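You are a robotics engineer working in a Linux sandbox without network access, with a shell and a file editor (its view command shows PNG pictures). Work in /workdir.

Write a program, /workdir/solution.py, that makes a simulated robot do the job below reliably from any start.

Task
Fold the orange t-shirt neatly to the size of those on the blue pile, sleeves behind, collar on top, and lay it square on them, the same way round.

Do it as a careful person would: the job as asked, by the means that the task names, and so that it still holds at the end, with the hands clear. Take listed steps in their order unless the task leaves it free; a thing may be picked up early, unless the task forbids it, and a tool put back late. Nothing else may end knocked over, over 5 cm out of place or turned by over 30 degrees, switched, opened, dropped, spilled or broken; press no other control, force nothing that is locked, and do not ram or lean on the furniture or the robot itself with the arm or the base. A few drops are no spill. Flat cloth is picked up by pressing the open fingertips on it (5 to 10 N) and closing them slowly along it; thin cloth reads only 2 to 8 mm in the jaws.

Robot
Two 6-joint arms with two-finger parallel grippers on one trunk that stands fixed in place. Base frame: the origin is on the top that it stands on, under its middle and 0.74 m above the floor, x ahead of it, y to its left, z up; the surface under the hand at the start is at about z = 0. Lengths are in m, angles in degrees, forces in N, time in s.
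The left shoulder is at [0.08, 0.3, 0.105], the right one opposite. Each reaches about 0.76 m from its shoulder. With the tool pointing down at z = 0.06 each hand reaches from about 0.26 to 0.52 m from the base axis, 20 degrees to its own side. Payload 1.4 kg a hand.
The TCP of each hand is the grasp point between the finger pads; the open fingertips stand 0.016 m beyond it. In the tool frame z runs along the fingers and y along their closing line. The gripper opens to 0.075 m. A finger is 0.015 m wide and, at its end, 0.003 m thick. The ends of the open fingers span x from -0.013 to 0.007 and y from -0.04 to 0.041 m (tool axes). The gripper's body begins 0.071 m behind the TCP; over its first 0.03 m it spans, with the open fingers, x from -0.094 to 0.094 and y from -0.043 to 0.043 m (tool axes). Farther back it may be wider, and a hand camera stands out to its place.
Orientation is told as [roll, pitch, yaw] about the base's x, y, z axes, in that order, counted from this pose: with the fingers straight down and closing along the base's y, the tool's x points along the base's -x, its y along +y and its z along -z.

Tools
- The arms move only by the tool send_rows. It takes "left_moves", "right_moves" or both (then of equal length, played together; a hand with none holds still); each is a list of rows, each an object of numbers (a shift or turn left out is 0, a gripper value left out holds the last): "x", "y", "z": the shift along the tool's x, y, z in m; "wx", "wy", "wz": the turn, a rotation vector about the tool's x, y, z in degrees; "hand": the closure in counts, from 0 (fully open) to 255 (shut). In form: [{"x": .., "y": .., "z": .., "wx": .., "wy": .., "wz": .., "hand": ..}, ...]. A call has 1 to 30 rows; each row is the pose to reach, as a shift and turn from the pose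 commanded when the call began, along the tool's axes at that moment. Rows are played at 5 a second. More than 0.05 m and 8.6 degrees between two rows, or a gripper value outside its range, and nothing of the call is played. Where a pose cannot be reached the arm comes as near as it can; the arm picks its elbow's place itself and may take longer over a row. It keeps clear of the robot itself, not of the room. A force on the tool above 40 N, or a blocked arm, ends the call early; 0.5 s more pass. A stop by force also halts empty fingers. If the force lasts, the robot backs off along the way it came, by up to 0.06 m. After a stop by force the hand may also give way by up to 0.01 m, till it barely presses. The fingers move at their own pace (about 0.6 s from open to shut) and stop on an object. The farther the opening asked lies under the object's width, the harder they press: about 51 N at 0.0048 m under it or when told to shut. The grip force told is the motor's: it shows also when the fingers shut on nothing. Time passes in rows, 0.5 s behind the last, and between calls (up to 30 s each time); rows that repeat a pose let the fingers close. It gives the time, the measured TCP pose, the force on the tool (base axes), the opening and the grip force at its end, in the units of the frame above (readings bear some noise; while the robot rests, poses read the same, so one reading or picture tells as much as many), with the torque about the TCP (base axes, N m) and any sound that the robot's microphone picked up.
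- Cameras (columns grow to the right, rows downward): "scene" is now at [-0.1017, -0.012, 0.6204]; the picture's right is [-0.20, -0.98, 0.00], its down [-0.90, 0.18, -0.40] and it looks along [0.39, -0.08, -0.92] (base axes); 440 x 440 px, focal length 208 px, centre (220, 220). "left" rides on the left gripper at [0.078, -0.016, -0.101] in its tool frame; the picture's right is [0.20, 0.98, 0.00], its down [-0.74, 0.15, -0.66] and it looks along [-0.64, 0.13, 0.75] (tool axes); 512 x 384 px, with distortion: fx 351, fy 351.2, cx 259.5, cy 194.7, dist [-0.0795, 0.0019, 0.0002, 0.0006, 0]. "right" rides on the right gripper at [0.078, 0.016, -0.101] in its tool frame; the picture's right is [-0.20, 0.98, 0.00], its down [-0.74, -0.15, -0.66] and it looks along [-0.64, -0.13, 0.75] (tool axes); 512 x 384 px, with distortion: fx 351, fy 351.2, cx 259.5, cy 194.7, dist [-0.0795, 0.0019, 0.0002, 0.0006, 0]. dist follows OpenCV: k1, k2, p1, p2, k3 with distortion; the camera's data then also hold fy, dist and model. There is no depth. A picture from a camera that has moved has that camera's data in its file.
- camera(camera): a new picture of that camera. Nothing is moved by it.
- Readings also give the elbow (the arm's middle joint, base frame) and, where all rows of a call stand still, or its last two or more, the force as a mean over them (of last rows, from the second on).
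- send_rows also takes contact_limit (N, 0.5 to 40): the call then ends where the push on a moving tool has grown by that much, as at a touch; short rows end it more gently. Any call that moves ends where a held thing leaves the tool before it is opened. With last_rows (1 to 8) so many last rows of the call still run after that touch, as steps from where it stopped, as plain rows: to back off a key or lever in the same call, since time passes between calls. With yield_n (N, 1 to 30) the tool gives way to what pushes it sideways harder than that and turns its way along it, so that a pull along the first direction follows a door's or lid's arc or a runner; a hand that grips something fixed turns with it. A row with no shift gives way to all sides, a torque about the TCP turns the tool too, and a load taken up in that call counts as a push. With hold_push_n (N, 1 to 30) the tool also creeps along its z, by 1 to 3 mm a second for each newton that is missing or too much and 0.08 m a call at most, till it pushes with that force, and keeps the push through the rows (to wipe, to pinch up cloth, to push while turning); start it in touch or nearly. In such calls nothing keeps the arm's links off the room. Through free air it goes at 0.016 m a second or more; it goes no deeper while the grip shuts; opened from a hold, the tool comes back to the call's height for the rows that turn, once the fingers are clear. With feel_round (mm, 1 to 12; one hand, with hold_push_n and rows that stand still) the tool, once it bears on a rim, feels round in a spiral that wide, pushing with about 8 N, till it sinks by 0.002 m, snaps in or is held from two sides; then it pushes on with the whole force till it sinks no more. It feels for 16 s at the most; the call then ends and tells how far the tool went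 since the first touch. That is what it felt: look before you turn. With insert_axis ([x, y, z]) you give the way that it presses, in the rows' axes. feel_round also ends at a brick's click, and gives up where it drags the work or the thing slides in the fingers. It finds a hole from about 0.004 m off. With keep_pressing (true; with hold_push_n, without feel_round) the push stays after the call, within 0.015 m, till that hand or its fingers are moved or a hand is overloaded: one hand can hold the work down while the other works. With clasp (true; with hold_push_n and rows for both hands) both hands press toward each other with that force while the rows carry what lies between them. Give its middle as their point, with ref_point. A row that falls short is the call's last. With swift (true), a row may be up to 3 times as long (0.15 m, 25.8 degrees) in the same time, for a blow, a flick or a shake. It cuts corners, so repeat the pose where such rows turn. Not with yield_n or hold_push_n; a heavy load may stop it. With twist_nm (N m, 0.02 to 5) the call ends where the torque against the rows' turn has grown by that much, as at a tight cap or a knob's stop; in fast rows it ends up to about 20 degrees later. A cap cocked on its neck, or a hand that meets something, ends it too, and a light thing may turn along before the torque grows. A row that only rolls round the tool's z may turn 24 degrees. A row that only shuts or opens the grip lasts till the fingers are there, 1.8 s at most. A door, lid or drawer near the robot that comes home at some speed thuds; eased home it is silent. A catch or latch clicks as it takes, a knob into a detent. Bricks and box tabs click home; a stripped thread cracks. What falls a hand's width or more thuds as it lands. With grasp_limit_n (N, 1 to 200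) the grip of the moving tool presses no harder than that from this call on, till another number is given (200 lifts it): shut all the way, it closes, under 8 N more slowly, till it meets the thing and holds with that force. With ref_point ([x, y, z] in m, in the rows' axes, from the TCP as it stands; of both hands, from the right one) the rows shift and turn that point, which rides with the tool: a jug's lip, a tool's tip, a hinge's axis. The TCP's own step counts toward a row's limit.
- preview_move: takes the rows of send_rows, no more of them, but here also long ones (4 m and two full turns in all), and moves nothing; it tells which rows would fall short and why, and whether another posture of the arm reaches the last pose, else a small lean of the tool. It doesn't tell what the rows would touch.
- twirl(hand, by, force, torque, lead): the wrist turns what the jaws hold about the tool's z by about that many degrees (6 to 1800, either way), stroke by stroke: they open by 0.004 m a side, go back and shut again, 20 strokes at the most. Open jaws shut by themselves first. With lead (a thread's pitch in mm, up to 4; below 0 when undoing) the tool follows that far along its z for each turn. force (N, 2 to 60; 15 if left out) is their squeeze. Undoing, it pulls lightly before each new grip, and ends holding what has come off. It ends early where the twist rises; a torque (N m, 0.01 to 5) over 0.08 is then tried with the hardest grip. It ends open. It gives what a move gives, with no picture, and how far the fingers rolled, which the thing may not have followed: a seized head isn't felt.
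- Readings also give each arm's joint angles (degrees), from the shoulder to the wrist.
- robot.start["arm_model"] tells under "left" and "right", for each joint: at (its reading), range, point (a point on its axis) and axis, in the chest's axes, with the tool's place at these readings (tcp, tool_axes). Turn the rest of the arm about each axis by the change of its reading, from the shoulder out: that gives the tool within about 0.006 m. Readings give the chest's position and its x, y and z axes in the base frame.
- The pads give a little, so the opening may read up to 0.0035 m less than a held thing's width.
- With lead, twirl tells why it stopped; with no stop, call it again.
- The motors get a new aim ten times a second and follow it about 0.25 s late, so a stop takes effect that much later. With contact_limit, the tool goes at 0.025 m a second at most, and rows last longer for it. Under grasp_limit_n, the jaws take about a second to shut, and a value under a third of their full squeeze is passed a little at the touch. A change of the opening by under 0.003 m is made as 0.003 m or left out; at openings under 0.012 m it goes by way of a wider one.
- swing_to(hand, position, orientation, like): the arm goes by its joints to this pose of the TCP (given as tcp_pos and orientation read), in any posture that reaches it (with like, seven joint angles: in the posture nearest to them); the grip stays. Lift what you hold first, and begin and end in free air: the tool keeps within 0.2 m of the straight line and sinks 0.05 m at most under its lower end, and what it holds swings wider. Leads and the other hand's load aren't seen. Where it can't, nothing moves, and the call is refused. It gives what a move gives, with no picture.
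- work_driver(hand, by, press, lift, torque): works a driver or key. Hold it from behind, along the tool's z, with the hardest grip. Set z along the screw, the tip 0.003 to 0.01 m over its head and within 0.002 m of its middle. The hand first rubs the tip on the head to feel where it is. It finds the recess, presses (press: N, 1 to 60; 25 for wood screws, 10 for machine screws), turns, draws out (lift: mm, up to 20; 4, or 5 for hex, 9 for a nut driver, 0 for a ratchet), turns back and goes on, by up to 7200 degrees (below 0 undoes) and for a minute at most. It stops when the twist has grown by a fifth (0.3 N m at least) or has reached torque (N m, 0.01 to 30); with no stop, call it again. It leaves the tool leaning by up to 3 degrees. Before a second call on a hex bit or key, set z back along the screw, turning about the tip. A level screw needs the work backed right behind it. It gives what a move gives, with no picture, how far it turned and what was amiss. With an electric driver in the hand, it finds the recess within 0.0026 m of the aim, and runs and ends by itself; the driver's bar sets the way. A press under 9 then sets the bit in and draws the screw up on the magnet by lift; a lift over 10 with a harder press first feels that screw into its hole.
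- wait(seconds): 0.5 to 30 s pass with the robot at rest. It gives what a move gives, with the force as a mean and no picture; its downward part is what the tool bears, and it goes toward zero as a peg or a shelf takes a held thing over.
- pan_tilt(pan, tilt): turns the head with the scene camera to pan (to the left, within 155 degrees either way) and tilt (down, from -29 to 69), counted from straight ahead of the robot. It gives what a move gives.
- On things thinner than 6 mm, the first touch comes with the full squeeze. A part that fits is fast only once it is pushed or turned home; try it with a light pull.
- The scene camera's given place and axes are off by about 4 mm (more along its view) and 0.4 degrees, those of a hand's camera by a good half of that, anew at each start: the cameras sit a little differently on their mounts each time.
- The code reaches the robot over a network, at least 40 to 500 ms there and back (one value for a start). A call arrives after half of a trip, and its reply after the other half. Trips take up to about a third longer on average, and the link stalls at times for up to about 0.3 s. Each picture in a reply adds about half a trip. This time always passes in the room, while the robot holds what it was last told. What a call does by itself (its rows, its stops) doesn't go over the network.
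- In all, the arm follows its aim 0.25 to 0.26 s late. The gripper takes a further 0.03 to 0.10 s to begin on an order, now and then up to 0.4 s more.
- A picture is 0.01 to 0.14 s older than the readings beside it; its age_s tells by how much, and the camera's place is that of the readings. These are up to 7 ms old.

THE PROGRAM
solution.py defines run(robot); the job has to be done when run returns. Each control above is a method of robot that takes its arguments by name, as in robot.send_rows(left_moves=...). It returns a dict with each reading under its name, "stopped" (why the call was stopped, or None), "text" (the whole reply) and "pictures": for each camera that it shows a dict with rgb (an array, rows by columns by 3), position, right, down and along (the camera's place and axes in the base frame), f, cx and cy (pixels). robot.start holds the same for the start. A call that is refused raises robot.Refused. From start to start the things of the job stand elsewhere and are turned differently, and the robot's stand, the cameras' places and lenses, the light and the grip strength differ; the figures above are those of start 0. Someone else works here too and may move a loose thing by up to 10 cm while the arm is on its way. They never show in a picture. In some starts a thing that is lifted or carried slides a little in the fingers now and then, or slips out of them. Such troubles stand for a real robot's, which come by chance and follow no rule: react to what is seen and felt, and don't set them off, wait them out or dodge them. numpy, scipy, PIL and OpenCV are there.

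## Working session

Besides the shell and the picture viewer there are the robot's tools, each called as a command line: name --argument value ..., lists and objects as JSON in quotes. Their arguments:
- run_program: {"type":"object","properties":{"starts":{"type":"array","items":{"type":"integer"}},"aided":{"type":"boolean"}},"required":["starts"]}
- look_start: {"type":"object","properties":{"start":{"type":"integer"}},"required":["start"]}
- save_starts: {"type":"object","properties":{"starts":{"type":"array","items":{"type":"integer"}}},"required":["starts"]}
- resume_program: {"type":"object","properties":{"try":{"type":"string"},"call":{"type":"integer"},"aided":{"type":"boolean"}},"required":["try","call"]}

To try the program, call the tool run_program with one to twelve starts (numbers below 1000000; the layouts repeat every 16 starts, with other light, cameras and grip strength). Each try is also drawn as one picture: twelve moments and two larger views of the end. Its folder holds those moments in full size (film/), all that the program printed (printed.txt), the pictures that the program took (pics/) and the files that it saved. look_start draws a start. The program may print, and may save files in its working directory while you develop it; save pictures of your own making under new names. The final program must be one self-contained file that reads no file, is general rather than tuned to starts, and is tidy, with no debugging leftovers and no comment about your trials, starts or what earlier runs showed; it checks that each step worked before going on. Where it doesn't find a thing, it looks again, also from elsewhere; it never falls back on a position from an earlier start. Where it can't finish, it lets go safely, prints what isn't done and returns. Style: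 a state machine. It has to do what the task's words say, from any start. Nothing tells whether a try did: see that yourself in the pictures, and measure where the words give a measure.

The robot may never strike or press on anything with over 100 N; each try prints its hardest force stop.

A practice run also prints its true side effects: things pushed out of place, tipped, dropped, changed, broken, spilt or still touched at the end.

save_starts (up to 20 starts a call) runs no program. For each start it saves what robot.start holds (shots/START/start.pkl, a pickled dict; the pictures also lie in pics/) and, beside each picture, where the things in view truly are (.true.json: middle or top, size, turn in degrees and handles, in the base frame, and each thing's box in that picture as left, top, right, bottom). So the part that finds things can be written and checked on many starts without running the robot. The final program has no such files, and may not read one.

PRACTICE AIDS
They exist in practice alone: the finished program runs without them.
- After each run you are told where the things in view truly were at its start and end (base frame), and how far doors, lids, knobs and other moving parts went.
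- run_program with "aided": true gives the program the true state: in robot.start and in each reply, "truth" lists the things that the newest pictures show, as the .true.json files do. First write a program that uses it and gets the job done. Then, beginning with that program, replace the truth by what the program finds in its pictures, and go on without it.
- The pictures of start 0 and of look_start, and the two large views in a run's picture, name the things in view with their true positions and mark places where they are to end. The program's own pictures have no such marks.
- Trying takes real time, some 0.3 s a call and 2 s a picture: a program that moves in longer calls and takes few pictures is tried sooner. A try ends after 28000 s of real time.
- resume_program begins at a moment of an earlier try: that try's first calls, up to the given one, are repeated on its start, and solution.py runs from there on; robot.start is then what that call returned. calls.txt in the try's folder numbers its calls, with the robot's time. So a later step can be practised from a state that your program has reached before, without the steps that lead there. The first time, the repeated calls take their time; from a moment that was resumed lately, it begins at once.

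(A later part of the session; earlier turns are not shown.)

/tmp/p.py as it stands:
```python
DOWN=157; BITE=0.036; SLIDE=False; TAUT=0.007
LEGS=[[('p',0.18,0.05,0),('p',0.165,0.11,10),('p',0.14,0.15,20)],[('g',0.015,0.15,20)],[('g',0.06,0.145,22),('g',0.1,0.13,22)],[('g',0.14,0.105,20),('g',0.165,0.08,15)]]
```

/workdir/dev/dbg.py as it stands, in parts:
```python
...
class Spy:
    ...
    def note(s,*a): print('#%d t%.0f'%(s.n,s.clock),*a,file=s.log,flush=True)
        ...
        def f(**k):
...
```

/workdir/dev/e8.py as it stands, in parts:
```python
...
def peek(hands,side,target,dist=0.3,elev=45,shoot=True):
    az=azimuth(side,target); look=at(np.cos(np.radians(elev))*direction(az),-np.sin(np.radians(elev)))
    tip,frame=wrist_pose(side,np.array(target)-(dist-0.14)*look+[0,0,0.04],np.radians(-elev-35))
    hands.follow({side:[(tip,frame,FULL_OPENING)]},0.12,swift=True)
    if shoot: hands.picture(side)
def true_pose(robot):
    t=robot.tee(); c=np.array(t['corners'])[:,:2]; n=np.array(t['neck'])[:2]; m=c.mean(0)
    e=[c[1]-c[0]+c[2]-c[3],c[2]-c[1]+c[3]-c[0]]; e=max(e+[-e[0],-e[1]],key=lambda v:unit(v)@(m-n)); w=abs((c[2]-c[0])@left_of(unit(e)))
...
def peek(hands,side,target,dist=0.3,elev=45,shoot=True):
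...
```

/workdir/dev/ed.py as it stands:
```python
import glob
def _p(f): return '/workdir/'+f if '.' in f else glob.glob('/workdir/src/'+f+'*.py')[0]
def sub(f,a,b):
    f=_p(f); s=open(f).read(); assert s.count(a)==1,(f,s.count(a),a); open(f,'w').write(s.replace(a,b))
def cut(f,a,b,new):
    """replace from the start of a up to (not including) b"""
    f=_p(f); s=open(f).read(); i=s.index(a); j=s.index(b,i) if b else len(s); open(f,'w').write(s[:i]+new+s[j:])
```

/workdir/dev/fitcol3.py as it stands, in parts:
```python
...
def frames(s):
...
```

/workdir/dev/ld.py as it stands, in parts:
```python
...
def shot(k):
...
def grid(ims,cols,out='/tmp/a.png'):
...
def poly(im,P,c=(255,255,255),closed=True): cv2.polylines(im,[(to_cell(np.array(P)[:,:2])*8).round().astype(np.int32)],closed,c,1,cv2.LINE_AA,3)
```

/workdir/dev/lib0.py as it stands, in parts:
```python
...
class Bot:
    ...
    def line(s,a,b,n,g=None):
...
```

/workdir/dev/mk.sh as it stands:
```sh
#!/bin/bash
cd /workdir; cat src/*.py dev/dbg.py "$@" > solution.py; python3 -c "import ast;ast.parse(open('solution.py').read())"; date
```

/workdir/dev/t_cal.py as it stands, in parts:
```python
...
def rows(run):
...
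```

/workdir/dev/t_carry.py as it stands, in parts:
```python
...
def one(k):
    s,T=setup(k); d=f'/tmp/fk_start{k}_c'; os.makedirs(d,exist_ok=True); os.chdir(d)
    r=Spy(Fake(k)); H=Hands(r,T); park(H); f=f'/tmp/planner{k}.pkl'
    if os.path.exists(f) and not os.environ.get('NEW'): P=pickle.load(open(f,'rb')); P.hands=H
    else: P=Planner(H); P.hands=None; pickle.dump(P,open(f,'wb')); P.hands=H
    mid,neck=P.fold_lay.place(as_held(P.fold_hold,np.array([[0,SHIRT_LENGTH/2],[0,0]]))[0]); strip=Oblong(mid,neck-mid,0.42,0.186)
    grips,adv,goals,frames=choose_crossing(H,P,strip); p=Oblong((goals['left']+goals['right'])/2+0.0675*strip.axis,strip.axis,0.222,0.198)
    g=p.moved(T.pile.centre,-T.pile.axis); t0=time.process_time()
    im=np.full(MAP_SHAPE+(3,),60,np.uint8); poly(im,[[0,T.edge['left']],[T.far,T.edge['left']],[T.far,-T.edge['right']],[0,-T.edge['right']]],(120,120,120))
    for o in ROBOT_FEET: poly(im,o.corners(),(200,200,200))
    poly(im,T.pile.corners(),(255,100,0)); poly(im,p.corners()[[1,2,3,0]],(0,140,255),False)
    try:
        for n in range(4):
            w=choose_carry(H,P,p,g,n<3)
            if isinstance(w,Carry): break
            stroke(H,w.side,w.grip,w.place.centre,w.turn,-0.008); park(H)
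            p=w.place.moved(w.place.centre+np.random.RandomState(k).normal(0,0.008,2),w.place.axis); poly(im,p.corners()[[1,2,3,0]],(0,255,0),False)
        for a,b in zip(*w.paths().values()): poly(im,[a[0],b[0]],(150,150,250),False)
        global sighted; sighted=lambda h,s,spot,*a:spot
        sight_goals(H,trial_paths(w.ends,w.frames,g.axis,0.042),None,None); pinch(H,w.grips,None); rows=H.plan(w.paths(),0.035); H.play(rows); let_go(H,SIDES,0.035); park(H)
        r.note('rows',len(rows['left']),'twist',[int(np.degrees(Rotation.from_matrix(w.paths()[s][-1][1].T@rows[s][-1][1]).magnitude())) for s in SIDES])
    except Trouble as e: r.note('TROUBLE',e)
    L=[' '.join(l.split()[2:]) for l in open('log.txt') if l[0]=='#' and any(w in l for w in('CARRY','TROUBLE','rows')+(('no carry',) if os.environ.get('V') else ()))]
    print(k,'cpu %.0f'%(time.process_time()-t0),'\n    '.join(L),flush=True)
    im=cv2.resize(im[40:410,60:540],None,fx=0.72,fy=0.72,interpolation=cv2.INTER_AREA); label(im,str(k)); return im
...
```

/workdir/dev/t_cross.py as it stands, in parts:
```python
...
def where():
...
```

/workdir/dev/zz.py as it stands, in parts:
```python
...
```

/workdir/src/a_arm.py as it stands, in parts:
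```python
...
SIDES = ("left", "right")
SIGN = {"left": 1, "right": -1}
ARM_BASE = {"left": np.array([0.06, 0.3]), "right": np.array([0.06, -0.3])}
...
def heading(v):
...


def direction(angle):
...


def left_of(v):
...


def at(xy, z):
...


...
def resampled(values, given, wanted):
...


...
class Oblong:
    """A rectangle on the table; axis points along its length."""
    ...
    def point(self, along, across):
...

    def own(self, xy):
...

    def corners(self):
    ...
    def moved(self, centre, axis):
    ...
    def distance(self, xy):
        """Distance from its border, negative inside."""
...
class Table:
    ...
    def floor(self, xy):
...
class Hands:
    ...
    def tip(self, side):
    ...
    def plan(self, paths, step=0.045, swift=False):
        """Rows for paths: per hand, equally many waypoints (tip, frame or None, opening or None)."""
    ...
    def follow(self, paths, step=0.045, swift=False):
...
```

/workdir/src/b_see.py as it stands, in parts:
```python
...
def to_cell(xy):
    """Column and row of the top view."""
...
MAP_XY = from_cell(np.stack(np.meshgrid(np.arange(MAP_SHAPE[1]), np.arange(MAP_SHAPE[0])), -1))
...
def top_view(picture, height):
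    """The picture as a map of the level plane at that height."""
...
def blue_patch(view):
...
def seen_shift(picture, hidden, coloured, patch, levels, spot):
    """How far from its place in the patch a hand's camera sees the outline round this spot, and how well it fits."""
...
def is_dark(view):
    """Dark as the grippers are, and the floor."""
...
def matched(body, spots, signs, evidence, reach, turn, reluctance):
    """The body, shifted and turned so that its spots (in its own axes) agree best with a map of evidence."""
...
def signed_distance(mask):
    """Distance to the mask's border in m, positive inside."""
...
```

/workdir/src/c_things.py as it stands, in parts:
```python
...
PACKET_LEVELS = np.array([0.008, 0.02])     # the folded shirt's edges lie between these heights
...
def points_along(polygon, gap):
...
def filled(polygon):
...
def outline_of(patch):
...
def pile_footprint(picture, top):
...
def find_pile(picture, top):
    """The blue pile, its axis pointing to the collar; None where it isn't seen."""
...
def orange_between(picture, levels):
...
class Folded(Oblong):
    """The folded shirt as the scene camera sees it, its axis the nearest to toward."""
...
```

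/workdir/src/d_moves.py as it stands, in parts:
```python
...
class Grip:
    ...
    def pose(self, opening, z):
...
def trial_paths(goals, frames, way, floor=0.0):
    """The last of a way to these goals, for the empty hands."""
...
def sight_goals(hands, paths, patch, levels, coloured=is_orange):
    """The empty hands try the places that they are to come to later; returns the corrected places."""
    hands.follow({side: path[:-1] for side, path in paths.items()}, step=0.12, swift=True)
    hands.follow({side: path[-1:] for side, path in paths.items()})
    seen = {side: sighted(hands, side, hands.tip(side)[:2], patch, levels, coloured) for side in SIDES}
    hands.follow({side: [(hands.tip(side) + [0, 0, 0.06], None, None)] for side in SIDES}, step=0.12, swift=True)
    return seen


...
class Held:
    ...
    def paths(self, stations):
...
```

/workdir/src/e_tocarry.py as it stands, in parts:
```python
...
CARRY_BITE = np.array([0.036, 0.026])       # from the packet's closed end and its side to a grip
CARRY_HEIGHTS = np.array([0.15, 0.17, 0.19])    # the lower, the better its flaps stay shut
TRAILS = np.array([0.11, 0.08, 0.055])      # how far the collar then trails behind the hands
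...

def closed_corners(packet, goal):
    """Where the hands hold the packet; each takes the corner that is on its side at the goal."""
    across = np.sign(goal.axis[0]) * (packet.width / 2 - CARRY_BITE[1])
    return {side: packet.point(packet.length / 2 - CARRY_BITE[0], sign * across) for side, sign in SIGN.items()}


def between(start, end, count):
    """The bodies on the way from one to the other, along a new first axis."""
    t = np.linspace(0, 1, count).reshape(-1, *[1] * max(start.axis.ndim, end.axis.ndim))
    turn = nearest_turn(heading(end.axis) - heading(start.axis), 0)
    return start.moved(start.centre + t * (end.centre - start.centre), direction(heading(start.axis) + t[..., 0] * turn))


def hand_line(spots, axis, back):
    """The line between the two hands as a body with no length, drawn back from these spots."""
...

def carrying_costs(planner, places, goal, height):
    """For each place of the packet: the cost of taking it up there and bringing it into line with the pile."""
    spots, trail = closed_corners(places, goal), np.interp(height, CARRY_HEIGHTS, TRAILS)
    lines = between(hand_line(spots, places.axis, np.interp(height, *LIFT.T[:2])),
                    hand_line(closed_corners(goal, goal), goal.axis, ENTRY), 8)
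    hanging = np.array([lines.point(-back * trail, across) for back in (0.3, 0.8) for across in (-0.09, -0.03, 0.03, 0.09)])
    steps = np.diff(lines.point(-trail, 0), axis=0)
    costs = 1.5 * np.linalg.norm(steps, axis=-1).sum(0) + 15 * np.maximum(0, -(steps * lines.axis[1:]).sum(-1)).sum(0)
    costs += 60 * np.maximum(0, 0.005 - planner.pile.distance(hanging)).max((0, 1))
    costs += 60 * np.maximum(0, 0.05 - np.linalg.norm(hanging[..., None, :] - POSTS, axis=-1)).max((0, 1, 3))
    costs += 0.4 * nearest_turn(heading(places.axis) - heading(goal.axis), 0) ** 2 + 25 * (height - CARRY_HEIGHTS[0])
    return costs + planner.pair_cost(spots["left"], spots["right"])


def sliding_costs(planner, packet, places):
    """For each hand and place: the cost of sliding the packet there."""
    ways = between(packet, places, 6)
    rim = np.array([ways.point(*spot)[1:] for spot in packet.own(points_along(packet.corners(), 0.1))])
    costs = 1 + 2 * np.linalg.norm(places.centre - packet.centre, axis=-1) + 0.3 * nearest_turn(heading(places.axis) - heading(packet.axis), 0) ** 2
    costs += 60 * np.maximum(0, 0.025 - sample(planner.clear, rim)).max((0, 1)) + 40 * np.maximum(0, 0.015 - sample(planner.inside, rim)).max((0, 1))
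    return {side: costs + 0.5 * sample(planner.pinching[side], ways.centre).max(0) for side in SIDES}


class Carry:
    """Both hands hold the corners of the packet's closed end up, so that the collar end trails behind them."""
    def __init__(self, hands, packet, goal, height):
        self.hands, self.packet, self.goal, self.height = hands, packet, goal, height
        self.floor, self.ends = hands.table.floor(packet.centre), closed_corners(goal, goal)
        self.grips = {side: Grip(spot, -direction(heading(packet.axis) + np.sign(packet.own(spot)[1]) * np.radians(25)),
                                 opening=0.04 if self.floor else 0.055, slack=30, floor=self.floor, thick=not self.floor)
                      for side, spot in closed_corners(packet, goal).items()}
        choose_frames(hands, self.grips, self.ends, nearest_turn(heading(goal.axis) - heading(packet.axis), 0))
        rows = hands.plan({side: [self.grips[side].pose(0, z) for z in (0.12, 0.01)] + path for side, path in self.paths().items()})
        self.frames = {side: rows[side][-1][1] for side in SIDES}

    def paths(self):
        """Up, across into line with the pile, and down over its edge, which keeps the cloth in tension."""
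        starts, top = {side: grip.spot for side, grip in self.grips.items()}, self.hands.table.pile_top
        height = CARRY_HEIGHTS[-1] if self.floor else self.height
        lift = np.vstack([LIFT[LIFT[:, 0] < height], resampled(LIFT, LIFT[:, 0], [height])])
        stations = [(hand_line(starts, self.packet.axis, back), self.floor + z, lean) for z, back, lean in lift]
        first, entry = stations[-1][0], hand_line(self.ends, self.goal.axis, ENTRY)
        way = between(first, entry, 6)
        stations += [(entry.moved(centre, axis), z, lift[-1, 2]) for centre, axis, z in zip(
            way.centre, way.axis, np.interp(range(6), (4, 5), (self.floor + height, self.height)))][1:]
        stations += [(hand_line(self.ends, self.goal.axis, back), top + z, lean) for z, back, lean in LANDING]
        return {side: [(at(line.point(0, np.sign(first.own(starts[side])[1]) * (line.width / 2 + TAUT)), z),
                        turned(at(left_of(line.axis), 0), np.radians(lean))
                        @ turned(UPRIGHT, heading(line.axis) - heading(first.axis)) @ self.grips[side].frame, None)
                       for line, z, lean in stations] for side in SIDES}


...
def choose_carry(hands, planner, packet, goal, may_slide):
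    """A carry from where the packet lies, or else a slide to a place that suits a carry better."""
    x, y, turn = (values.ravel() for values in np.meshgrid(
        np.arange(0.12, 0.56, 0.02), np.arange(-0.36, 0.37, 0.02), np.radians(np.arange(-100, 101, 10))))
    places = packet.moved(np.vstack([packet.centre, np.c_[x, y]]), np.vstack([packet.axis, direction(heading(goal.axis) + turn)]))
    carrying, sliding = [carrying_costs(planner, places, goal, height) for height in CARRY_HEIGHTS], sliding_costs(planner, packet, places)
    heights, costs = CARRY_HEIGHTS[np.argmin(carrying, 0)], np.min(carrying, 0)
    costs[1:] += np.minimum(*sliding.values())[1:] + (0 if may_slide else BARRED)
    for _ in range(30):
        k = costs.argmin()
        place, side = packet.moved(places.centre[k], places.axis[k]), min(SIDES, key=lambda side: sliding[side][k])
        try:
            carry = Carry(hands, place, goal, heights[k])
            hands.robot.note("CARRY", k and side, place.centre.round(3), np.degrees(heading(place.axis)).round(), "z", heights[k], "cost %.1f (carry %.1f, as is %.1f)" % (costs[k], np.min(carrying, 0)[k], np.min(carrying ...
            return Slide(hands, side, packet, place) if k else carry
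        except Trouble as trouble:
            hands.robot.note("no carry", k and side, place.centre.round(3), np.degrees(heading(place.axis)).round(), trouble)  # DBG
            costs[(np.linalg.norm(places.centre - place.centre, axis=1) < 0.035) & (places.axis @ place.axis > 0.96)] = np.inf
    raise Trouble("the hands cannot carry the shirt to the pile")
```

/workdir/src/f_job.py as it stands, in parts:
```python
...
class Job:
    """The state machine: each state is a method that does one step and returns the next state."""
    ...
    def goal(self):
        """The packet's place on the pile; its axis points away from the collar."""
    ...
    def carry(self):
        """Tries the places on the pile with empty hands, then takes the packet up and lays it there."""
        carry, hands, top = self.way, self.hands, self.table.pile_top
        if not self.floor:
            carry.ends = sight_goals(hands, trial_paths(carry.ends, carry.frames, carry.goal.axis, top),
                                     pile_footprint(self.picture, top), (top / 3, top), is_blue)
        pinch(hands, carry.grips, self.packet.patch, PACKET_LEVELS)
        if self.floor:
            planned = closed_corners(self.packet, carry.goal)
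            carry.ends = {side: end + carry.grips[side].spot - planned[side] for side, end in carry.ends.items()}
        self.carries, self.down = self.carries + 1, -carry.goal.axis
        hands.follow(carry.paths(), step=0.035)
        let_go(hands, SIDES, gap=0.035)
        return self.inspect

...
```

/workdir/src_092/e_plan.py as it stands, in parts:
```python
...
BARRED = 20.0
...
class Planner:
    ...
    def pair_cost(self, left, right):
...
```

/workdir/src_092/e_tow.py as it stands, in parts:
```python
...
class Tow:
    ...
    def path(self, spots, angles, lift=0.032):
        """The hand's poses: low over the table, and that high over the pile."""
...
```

```bash
cd /workdir; python3 - <<'E'
exec(open('dev/ed.py').read())
cut('e_tocarry','CARRY_HEIGHTS =','TAUT =','''# The hands' height, how far the collar then trails behind them, and how far before their places they come into line.
# The lower they stay, the better the packet's flaps stay shut; only the last takes it over the pile's top.
CARRIES = np.array([[0.15, 0.11, 0.172], [0.17, 0.08, 0.172], [0.19, 0.055, 0.172], [0.245, 0.02, 0.2]])
LIFT = np.array([[0.05, 0.007, 0], [0.11, 0.022, 10], [0.15, 0.047, 20], [0.19, 0.085, 25], [0.245, 0.12, 25]])     # height, way back, lean
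LANDING = np.array([[0.103, 0.127, 22], [0.088, 0.087, 22], [0.063, 0.047, 20], [0.038, 0.022, 15], [0.014, -0.008, 10]])
''')
cut('e_tocarry','def closed_corners','def between','''def closed_corners(packet, goal):
    """Where the hands hold the packet; each takes the corner that suits its reach at the goal."""
    def spots(body, way):
        return {side: body.point(body.length / 2 - CARRY_BITE[0], way * sign * (body.width / 2 - CARRY_BITE[1])) for side, sign in SIGN.items()}

    return spots(packet, min((1, -1), key=lambda way: max(np.linalg.norm(spot - ARM_BASE[side]) for side, spot in spots(goal, way).items())))


''')
cut('e_tocarry','def carrying_costs','    hanging =','''def carrying_costs(planner, places, goal, height, trail, entry):
    """For each place of the packet: the cost of taking it up there and bringing it into line with the pile."""
    spots = closed_corners(places, goal)
    lines = between(hand_line(spots, places.axis, np.interp(height, *LIFT.T[:2])),
                    hand_line(closed_corners(goal, goal), goal.axis, entry), 8)
''')
sub('e_tocarry','''    costs = 1.5 * np.linalg.norm(steps, axis=-1).sum(0) + 15 * np.maximum(0, -(steps * lines.axis[1:]).sum(-1)).sum(0)
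    costs += 60 * np.maximum(0, 0.005 - planner.pile.distance(hanging)).max((0, 1))
''','''    costs = 1.5 * np.linalg.norm(steps, axis=-1).sum(0) + 25 * (height - CARRIES[0, 0])
    if height < CARRIES[-1, 0]:
        costs += 15 * np.maximum(0, -(steps * lines.axis[1:]).sum(-1)).sum(0)
        costs += 60 * np.maximum(0, 0.005 - planner.pile.distance(hanging)).max((0, 1)) + BARRED * (planner.table.floor(places.centre) > 0)
''')
sub('e_tocarry',' ** 2 + 25 * (height - CARRY_HEIGHTS[0])\n    return costs + planner.pair_cost(spots["left"], spots["right"])',' ** 2\n    return costs + planner.pair_cost(spots["left"], spots["right"])')
sub('e_tocarry','points_along(packet.corners(), 0.1)','points_along(packet.corners(), 0.04)')
sub('e_tocarry','''goal, height):
        self.hands, self.packet, self.goal, self.height = hands, packet, goal, height''','''goal, height, entry):
        self.hands, self.packet, self.goal, self.height, self.entry = hands, packet, goal, height, entry''')
sub('e_tocarry','''        self.frames = {side: rows[side][-1][1] for side in SIDES}
''','''        self.trial = trial_paths(self.ends, {side: rows[side][-1][1] for side in SIDES}, goal.axis, hands.table.pile_top)
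        hands.plan({side: path + [path[1], self.grips[side].pose(0.055, 0.12)] for side, path in self.trial.items()})
''')
cut('e_tocarry','        height = CARRY_HEIGHTS[-1]','        stations += [(hand_line(self.ends','''        rise = self.height - self.floor
        lift = np.vstack([LIFT[LIFT[:, 0] < rise], resampled(LIFT, LIFT[:, 0], [rise])])
        stations = [(hand_line(starts, self.packet.axis, back), self.floor + z, lean) for z, back, lean in lift]
        first, last = stations[-1][0], hand_line(self.ends, self.goal.axis, self.entry)
        way = between(first, last, 6)
        stations += [(last.moved(centre, axis), self.height, lift[-1, 2]) for centre, axis in zip(way.centre[1:], way.axis[1:])]
        stations += [(last, 0.18, lift[-1, 2])] * (self.height == CARRIES[-1, 0]).item()
''')
sub('e_tocarry','''    carrying, sliding = [carrying_costs(planner, places, goal, height) for height in CARRY_HEIGHTS], sliding_costs(planner, packet, places)
    heights, costs = CARRY_HEIGHTS[np.argmin(carrying, 0)], np.min(carrying, 0)
''','''    carrying, sliding = [carrying_costs(planner, places, goal, *how) for how in CARRIES], sliding_costs(planner, packet, places)
    (heights, _, entries), costs = CARRIES[np.argmin(carrying, 0)].T, np.min(carrying, 0)
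''')
sub('e_tocarry','Carry(hands, place, goal, heights[k])','Carry(hands, place, goal, heights[k], entries[k])')
sub('e_tocarry','list(carry.frames.values())','[p[-1][1] for p in carry.trial.values()]')
sub('d_moves','hands.follow({side: [(hands.tip(side) + [0, 0, 0.06], None, None)] for side in SIDES}, step=0.12, swift=True)','hands.follow({side: path[1:2] for side, path in paths.items()}, step=0.12, swift=True)')
sub('f_job','''sight_goals(hands, trial_paths(carry.ends, carry.frames, carry.goal.axis, top),
                                     pile_footprint''','sight_goals(hands, carry.trial, pile_footprint')
sub('dev/t_carry.py','trial_paths(w.ends,w.frames,g.axis,0.042)','w.trial')
E
cat > dev/e10.py <<'E'
def run(robot):
    robot=Spy(robot); job=Job(robot); job.down=direction(np.radians(DOWN))
    try:
        state=getattr(job,FIRST)
        while state not in (job.assess,job.finish):
            robot.note('STATE',state.__name__); last=state; state=state()
            if last==job.inspect: true_pose(robot)
            if last==job.inspect and job.carries>=NC: break
        robot.note('NEXT',state.__name__)
        if PEEK: peek(job.hands,'left',at(job.packet.centre,0.05),0.36,40)
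    except Exception as e:
        robot.note('EXC',traceback.format_exc()); print('EXC',e)
E
echo "DOWN=65; FIRST='inspect'; PEEK=True; NC=1" > /tmp/p.py; dev/mk.sh dev/e8.py dev/e10.py /tmp/p.py; time python3 dev/t_carry.py 0 8 11 13
```

```text
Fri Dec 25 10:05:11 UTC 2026
0 cpu 10 CARRY left [0.5 0.06] 160.0 z 0.15 cost 2.7 (carry 0.9, as is 4.6) tilts [15, 17, 32, 20] tries 1
    CARRY 0 [0.514 0.063] 160.0 z 0.15 cost 0.9 (carry 0.9, as is 0.9) tilts [17, 17, 33, 20] tries 0
    rows 34 twist [88, 0]
11 cpu 5 CARRY 0 [ 0.277 -0.066] 123.0 z 0.15 cost 1.4 (carry 1.4, as is 1.4) tilts [21, 13, 58, 55] tries 0
    rows 32 twist [75, 59]
13 cpu 7 CARRY left [0.18 0.08] -61.0 z 0.17 cost 4.8 (carry 3.5, as is 25.6) tilts [9, 33, 28, 23] tries 0
    CARRY 0 [0.174 0.086] -61.0 z 0.17 cost 3.4 (carry 3.4, as is 3.4) tilts [9, 33, 28, 23] tries 0
    rows 37 twist [20, 20]
8 cpu 31 TROUBLE the hands cannot carry the shirt to the pile
real	0m33.707s
user	0m55.873s
sys	0m3.789s
```

resume_program --try "085_start33" --call 127 --aided true

```text
start 33: the program ran to its end; ended at 295 s after 25 calls; force stops 0; side effects: none; picture: runs/093_start33/film.png
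truly, at the start (base frame, m): orange t-shirt middle [0.357, 0.169, 0.028], its own corners (two of the hem, then the upper outer ends) [[0.418, 0.147, 0.002], [0.396, 0.236, 0.002], [0.367, 0.265, 0.001], [0.395, 0.084, 0.001]], the middle of its top edge [0.258, 0.197, 0.002], 20% lying open; folded blue t-shirt middle [0.404, -0.183, 0.031], turned 81.0 degrees; folded blue t-shirt middle [0.394, -0.181, 0.01], turned 78.0 degrees
truly, at the end (base frame, m): orange t-shirt middle [0.421, -0.179, 0.052], its own corners (two of the hem, then the upper outer ends) [[0.323, -0.208, 0.049], [0.35, -0.117, 0.051], [0.388, -0.194, 0.047], [0.376, -0.153, 0.053]], the middle of its top edge [0.312, -0.136, 0.043], 31% lying open; folded blue t-shirt middle [0.404, -0.183, 0.031], turned 81.0 degrees; folded blue t-shirt middle [0.394, -0.181, 0.01], turned 78.0 degrees
EXC the hands cannot carry the shirt to the pile
```

```bash
cd /workdir; grep -v '^  [0-9]' runs/093_start33/log.txt | grep -v "no carry" | cut -c1-220 | head -30;  grep "no carry" runs/093_start33/log.txt | head -3; grep "no carry" /tmp/fk_start8_c/log.txt | head -3; python3 dev/zz.py 093_start33 0 280
```

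```text
#0 t0 STATE inspect
#5 t236 pile [ 0.406 -0.184] 171.0 0.22078406227935787 0.19026440134264908 0.5720000000000001 {'left': np.float64(0.5), 'right': np.float64(0.366)} {'left': np.float64(0.61), 'right': np.float64(0.476)}
#5 t236 PACKET 0.213 x 0.204 fill 0.98 over 0.012 print True miss 0.506 off [-0.215  0.285] turn -102
#5 t236 CARRY left [0.26 0.08] -39.0 z 0.15 cost 2.2 (carry 0.6, as is 23.3) tilts [15, 17, 28, 18] tries 0
#5 t236 TRUE mid [0.236 0.13 ] head -114 size 0.202 x 0.184 neck [0.297 0.23 ] top 0.034 [([0.404, -0.183], 81.0)]
#5 t236 STATE slide
#7 t264 stroke lag [-0.0003 -0.0014 -0.0058]
#8 t269 STATE inspect
#10 t270 PACKET 0.220 x 0.204 fill 0.97 over 0.008 print True miss 0.290 off [-0.196  0.23 ] turn -29
#10 t270 CARRY 0 [0.248 0.074] -38.0 z 0.15 cost 0.6 (carry 0.6, as is 0.6) tilts [15, 17, 39, 18] tries 0
#10 t270 TRUE mid [0.247 0.072] head -40 size 0.206 x 0.179 neck [0.17 0.16] top 0.035 [([0.404, -0.183], 81.0)]
#10 t270 STATE carry
#13 t277 shift left [0.014 0.012] fit 0.96 lag [ 0.0013  0.0004 -0.0016] tilt 40
#14 t277 shift right [-0.008 -0.02 ] fit 0.88 lag [ 0.0026 -0.      0.0003] tilt 19
#18 t281 shift left [-0.004  0.01 ] fit 0.90 lag [ 0.0031  0.0012 -0.0026] tilt 15
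#19 t281 shift right [-0.004 -0.008] fit 0.86 lag [ 0.0013 -0.0019 -0.0012] tilt 17
#20 t283 touch {'left': ([0.0016, 0.0015, -0.0154], 6.3), 'right': ([-0.0005, -0.003, -0.0138], 11.2)}
#21 t286 held {'left': 0.0084, 'right': 0.006}
#23 t293 STATE inspect
#25 t295 PACKET 0.231 x 0.203 fill 0.97 over 0.006 print True miss 0.026 off [0.012 0.008] turn -5
#25 t295 CARRY right [0.28 0.16] 1.0 z 0.15 cost 48.3 (carry 0.5, as is 84.6) tilts [15, 17, 39, 18] tries 0
#25 t295 CARRY right [0.2  0.16] 11.0 z 0.15 cost 48.4 (carry 0.5, as is 84.6) tilts [19, 13, 32, 17] tries 1
#25 t295 CARRY right [0.24 0.16] 11.0 z 0.15 cost 48.4 (carry 0.6, as is 84.6) tilts [15, 17, 39, 18] tries 2
#25 t295 CARRY right [0.22 0.18] -9.0 z 0.15 cost 48.4 (carry 0.5, as is 84.6) tilts [15, 17, 28, 18] tries 3
#25 t295 CARRY right [0.16 0.18] 1.0 z 0.15 cost 48.4 (carry 0.6, as is 84.6) tilts [17, 13, 33, 17] tries 4
#25 t295 CARRY right [0.32 0.16] -9.0 z 0.15 cost 48.5 (carry 0.6, as is 84.6) tilts [15, 17, 28, 18] tries 5
#25 t295 CARRY right [ 0.14 -0.16] 1.0 z 0.15 cost 48.6 (carry 0.3, as is 84.6) tilts [31, 7, 49, 11] tries 6
#25 t295 CARRY right [0.16 0.16] 21.0 z 0.15 cost 48.7 (carry 0.7, as is 84.6) tilts [20, 13, 43, 17] tries 7
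#25 t295 CARRY right [ 0.14 -0.06] 1.0 z 0.15 cost 48.7 (carry 0.3, as is 84.6) tilts [31, 7, 49, 11] tries 8
#25 t295 CARRY right [0.28 0.18] -19.0 z 0.15 cost 48.7 (carry 0.6, as is 84.6) tilts [15, 17, 28, 18] tries 9
#25 t295 no carry right [0.28 0.16] 1.0 the right hand cannot pinch at [ 0.419 -0.178]
#25 t295 no carry right [0.2  0.16] 11.0 the right hand cannot pinch at [ 0.419 -0.178]
#25 t295 no carry right [0.24 0.16] 11.0 the right hand cannot pinch at [ 0.419 -0.178]
#3 t1 no carry left [0.28 0.2 ] -21.0 the right hand cannot reach [ 0.134 -0.223  0.245]
#3 t1 no carry left [0.32 0.18] -21.0 the right hand cannot reach [ 0.134 -0.223  0.245]
#3 t1 no carry left [0.28 0.2 ] -41.0 the right hand cannot reach [ 0.134 -0.223  0.245]
```

View /tmp/a.png

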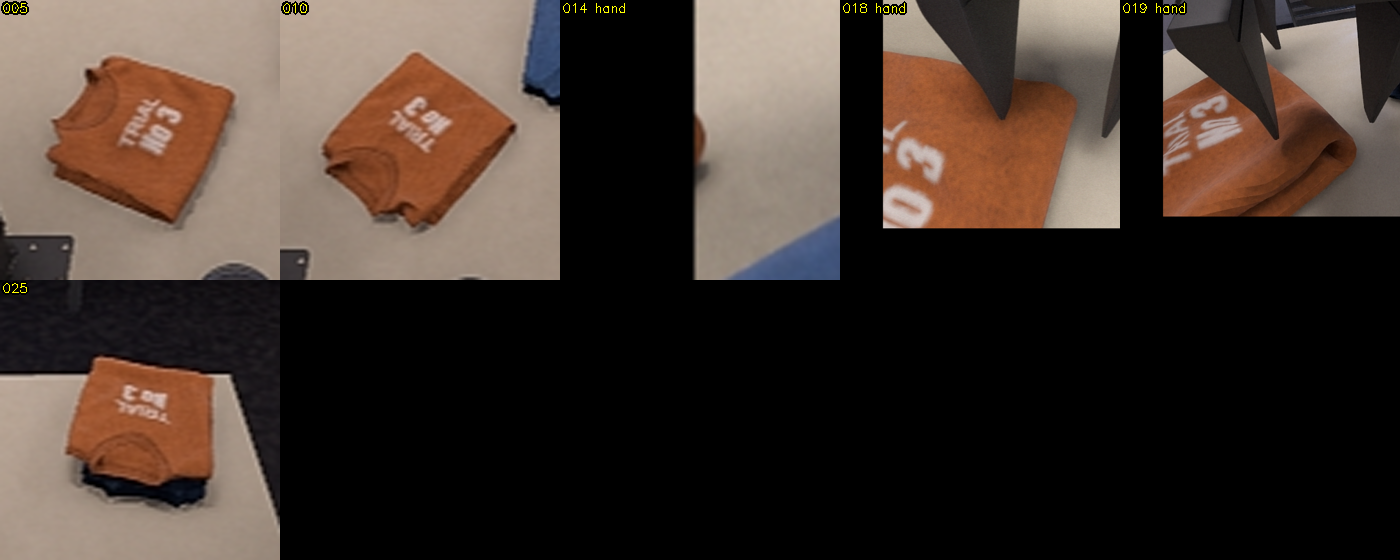

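```bash
cd /workdir; cat > dev/sg.py <<'E'
# sg.py RUN scene_cam hand_cams...: the hand's view of the pile against the scene camera's
exec(open('/workdir/dev/ld.py').read())
L=lambda n:pickle.load(open('/workdir/runs/%s/cam%03d.pkl'%(sys.argv[1],int(n)),'rb'))
S=L(sys.argv[2]); fp=pile_footprint(S['pic'],0.042); pile=find_pile(S['pic'],0.042); ims=[]
b=max([x for x in S['truth'] if 'blue' in x['name']],key=lambda x:x['centre'][2]); print(b, pile.centre)
def crop(v):
    v=np.ascontiguousarray(v[...,::-1]); poly(v,outline_of(fp),(0,255,255)); poly(v,Oblong(b['centre'][:2],direction(np.radians(b['yaw']+90)),0.229,0.189).corners(),(0,0,255))
    return cv2.resize(cv2.getRectSubPix(v,(192,192),tuple(to_cell(pile.centre))),(384,384))
ims.append(np.hstack([crop(top_view(S['pic'],0.042)),crop(top_view(S['pic'],0.014)),np.zeros((384,512,3),np.uint8)]))
for n in sys.argv[3:]:
    p=L(n)['pic']; ims.append(np.hstack([crop(top_view(p,0.042)),crop(top_view(p,0.014)),p['rgb'][...,::-1]]))
grid(ims,1)
E
python3 dev/sg.py 093_start33 10 13 14
```

```text
{'name': 'folded blue t-shirt', 'centre': [0.404, -0.183, 0.031], 'size': [0.189, 0.229, 0.021], 'yaw': 81.0, 'tilt': 0, 'foot_top_z': [0.021, 0.042]} [ 0.40627744 -0.18323707]
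```

View /tmp/a.png

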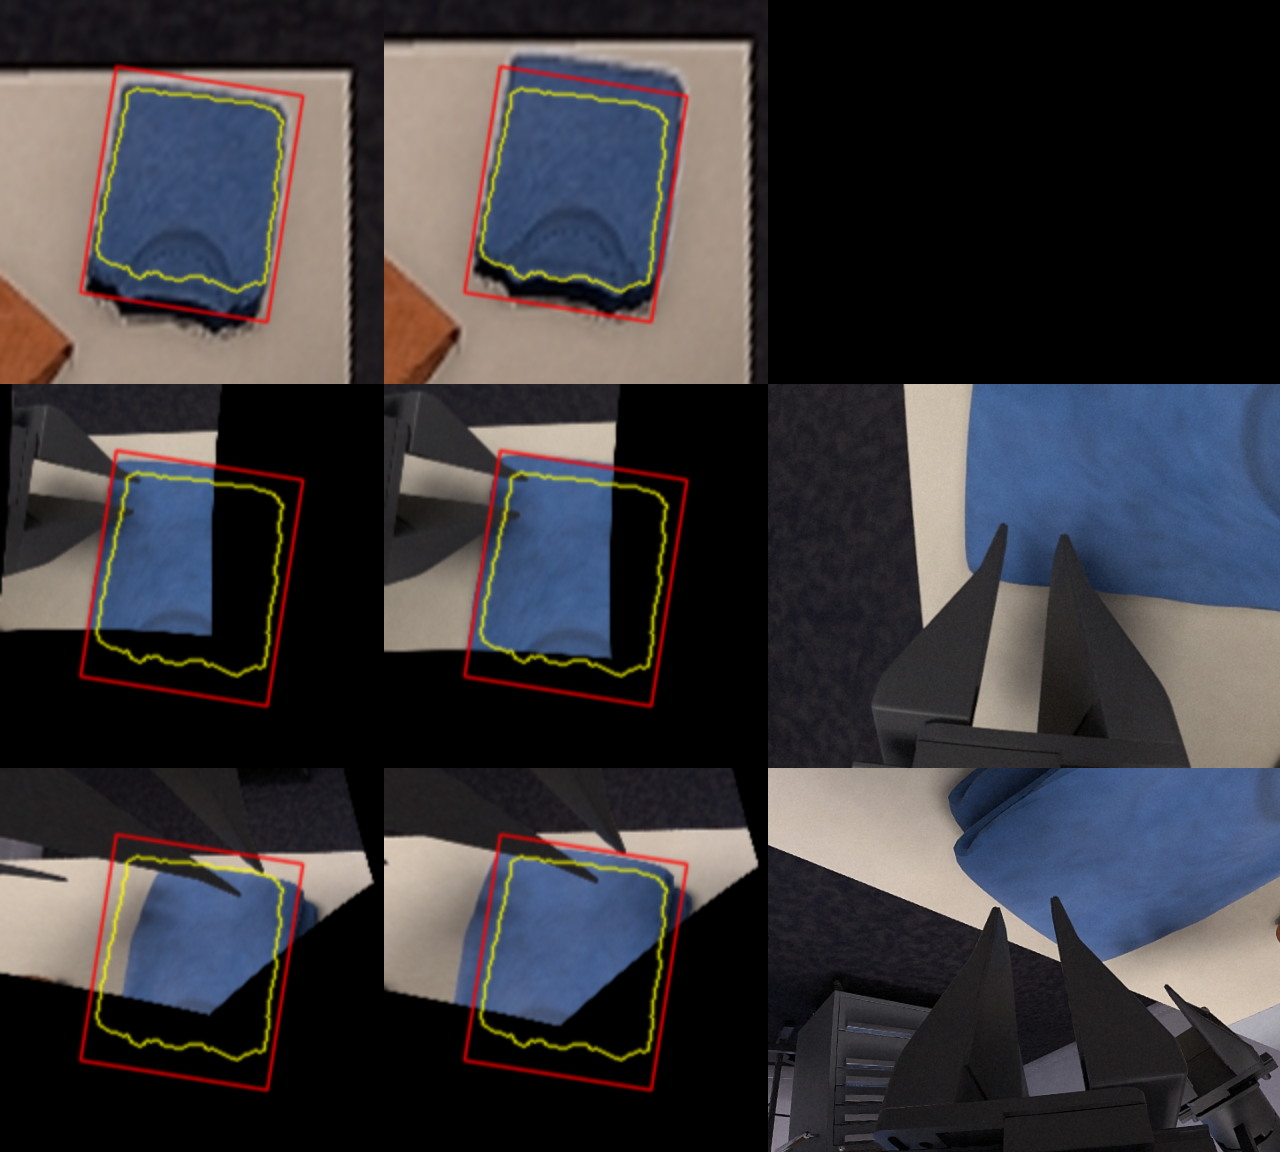

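```bash
cd /workdir; cat > /tmp/v.py <<'E'
exec(open('/workdir/dev/ld.py').read())
L=lambda r,n:pickle.load(open('/workdir/runs/%s_start33/cam%03d.pkl'%(r,int(n)),'rb'))
pile=Oblong((0.404,-0.183),direction(np.radians(-9)),0.229,0.189); ims=[]
for r,n in (('091',19),('091',21),('091',24),('092',19),('092',21),('092',24),('093',25)):
    p=L(r,n)['pic']; f=Folded(p,0.042+PACKET_LEVELS,pile.axis); print(r,n,pile.own(f.centre).round(3),np.degrees(heading(f.axis)).round()+9,round(f.length,3),round(f.width,3),round(f.fill,2))
    v=np.ascontiguousarray(top_view(p,0.056)[...,::-1]); poly(v,f.corners(),(0,255,255)); poly(v,pile.corners(),(0,0,255)); ims.append(cv2.resize(cv2.getRectSubPix(v,(170,170),tuple(to_cell(pile.centre))),(340,340)))
grid(ims,4)
S=L('093',10)['pic']; 
for n,spot in ((13,pile.point(0.075,0.076)),(14,pile.point(0.075,-0.076))):
    p=L('093',n)['pic']; hid=is_dark(top_view(S,0))[0,0]*0+ (p['rgb'].max(-1)<70)&(p['rgb'][...,2]<1.2*p['rgb'][...,0])
    for lv in ((0.014,0.042),(0.012,0.03),(0.03,),(0.036,)):
        fp=blue_patch(top_view(S,lv[0]))&blue_patch(top_view(S,lv[-1])); P=find_pile(S,0.042)
        print(n,lv,[ (seen_shift(p,hid,is_blue,m,lv,spot)[0]@np.c_[pile.axis,left_of(pile.axis)]).round(3) for m in (fp,filled(P.corners()))])
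E
python3 /tmp/v.py
```

```text
091 19 [-0.012 -0.004] -1.0 0.251 0.211 0.92
091 21 [-0.001 -0.009] -7.0 0.229 0.211 0.92
091 24 [-0.001 -0.005] -1.0 0.229 0.212 0.95
092 19 [ 0.002 -0.019] 7.0 0.261 0.19 0.95
092 21 [ 0.006 -0.015] 7.0 0.238 0.183 0.96
092 24 [ 0.004 -0.018] 3.0 0.232 0.189 0.97
093 25 [0.014 0.007] -5.0 0.231 0.203 0.97
13 (0.014, 0.042) [array([-0.027, -0.037]), array([0.027, 0.037])]
13 (0.012, 0.03) [array([-0.027, -0.037]), array([0.027, 0.037])]
13 (0.03,) [array([0.027, 0.037]), array([0.027, 0.037])]
13 (0.036,) [array([0.027, 0.037]), array([0.027, 0.037])]
14 (0.014, 0.042) [array([-0.037,  0.027]), array([0.027, 0.037])]
14 (0.012, 0.03) [array([-0.037,  0.027]), array([0.027, 0.037])]
14 (0.03,) [array([0.027, 0.037]), array([0.027, 0.037])]
14 (0.036,) [array([0.027, 0.037]), array([0.027, 0.037])]
```

View /tmp/a.png

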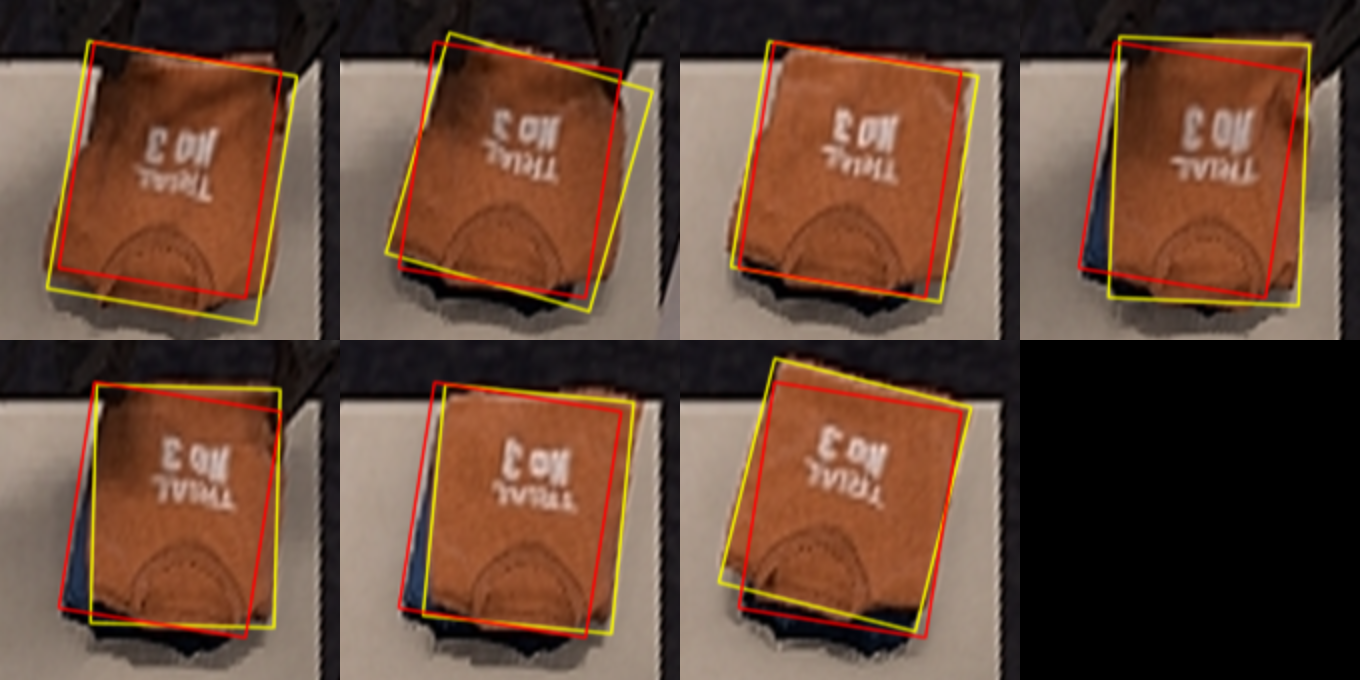

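```bash
cd /workdir; cat >> src/c_things.py <<'E'

    def found_again(self, picture, floor, guess):
        """Where it lies now, told by its outline, less the corners of the closed end, at which it is held."""
        spots = self.own(MAP_XY[::3, ::3])
        rim = (np.abs(signed_distance(self.patch)[::3, ::3]) < 0.024) & ((spots[..., 0] < 0.035) | (np.abs(spots[..., 1]) < 0.04))
        evidence = np.where(orange_between(picture, floor + PACKET_LEVELS), 1, is_dark(top_view(picture, floor + PACKET_LEVELS.mean())) - 1)
        return matched(self.moved(guess.centre, guess.axis), spots[rim], 2.0 * self.patch[::3, ::3][rim] - 1,
                       evidence, 0.045, np.radians(16), 0.3)
E
cat > /tmp/v.py <<'E'
exec(open('/workdir/dev/ld.py').read())
L=lambda r,n:pickle.load(open('/workdir/runs/%s_start33/cam%03d.pkl'%(r,int(n)),'rb'))
pile=Oblong((0.404,-0.183),direction(np.radians(-9)),0.229,0.189); ims=[]
for r,n in (('091',19),('091',21),('091',24),('092',19),('092',21),('092',24),('093',25)):
    t=Folded(L(r,10 if r=='093' else 5)['pic'],PACKET_LEVELS,direction(-0.5))
    p=L(r,n)['pic']; f=t.found_again(p,0.042,pile); print(r,n,pile.own(f.centre).round(3),np.degrees(heading(f.axis)).round()+9)
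S=L('093',10)['pic']; 
for n,spot in ((13,pile.point(0.075,0.076)),(14,pile.point(0.075,-0.076))):
    p=L('093',n)['pic']; hid=(p['rgb'].max(-1)<70)&(p['rgb'][...,2]<1.3*p['rgb'][...,0])
    for lv in ((0.014,0.042),(0.012,0.03),(0.03,),(0.036,)):
        fp=blue_patch(top_view(S,lv[0]))&blue_patch(top_view(S,lv[-1])); P=find_pile(S,0.042)
        print(n,lv,[ (seen_shift(p,hid,is_blue,m,lv,spot)[0]@np.c_[pile.axis,left_of(pile.axis)]).round(3) for m in (fp,filled(P.corners()))])
E
python3 /tmp/v.py
```

```text
091 19 [-0.03  -0.006] -2.0
091 21 [-0.007 -0.006] -3.0
091 24 [-0.008 -0.006] 0.0
092 19 [-0.024 -0.014] 6.0
092 21 [ 0.003 -0.017] -5.0
092 24 [ 0.001 -0.017] -3.0
093 25 [0.012 0.008] -5.0
13 (0.014, 0.042) [array([0.012, 0.014]), array([-0.006, -0.001])]
13 (0.012, 0.03) [array([0.002, 0.014]), array([-0.002, -0.   ])]
13 (0.03,) [array([0.002, 0.014]), array([-0.002, -0.   ])]
13 (0.036,) [array([0.006, 0.013]), array([-0.004, -0.001])]
14 (0.014, 0.042) [array([-0.005, -0.021]), array([-0.018, -0.003])]
14 (0.012, 0.03) [array([-0.01 , -0.002]), array([-0.012,  0.012])]
14 (0.03,) [array([-0.011, -0.01 ]), array([-0.012,  0.002])]
14 (0.036,) [array([-0.008, -0.015]), array([-0.016, -0.001])]
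```

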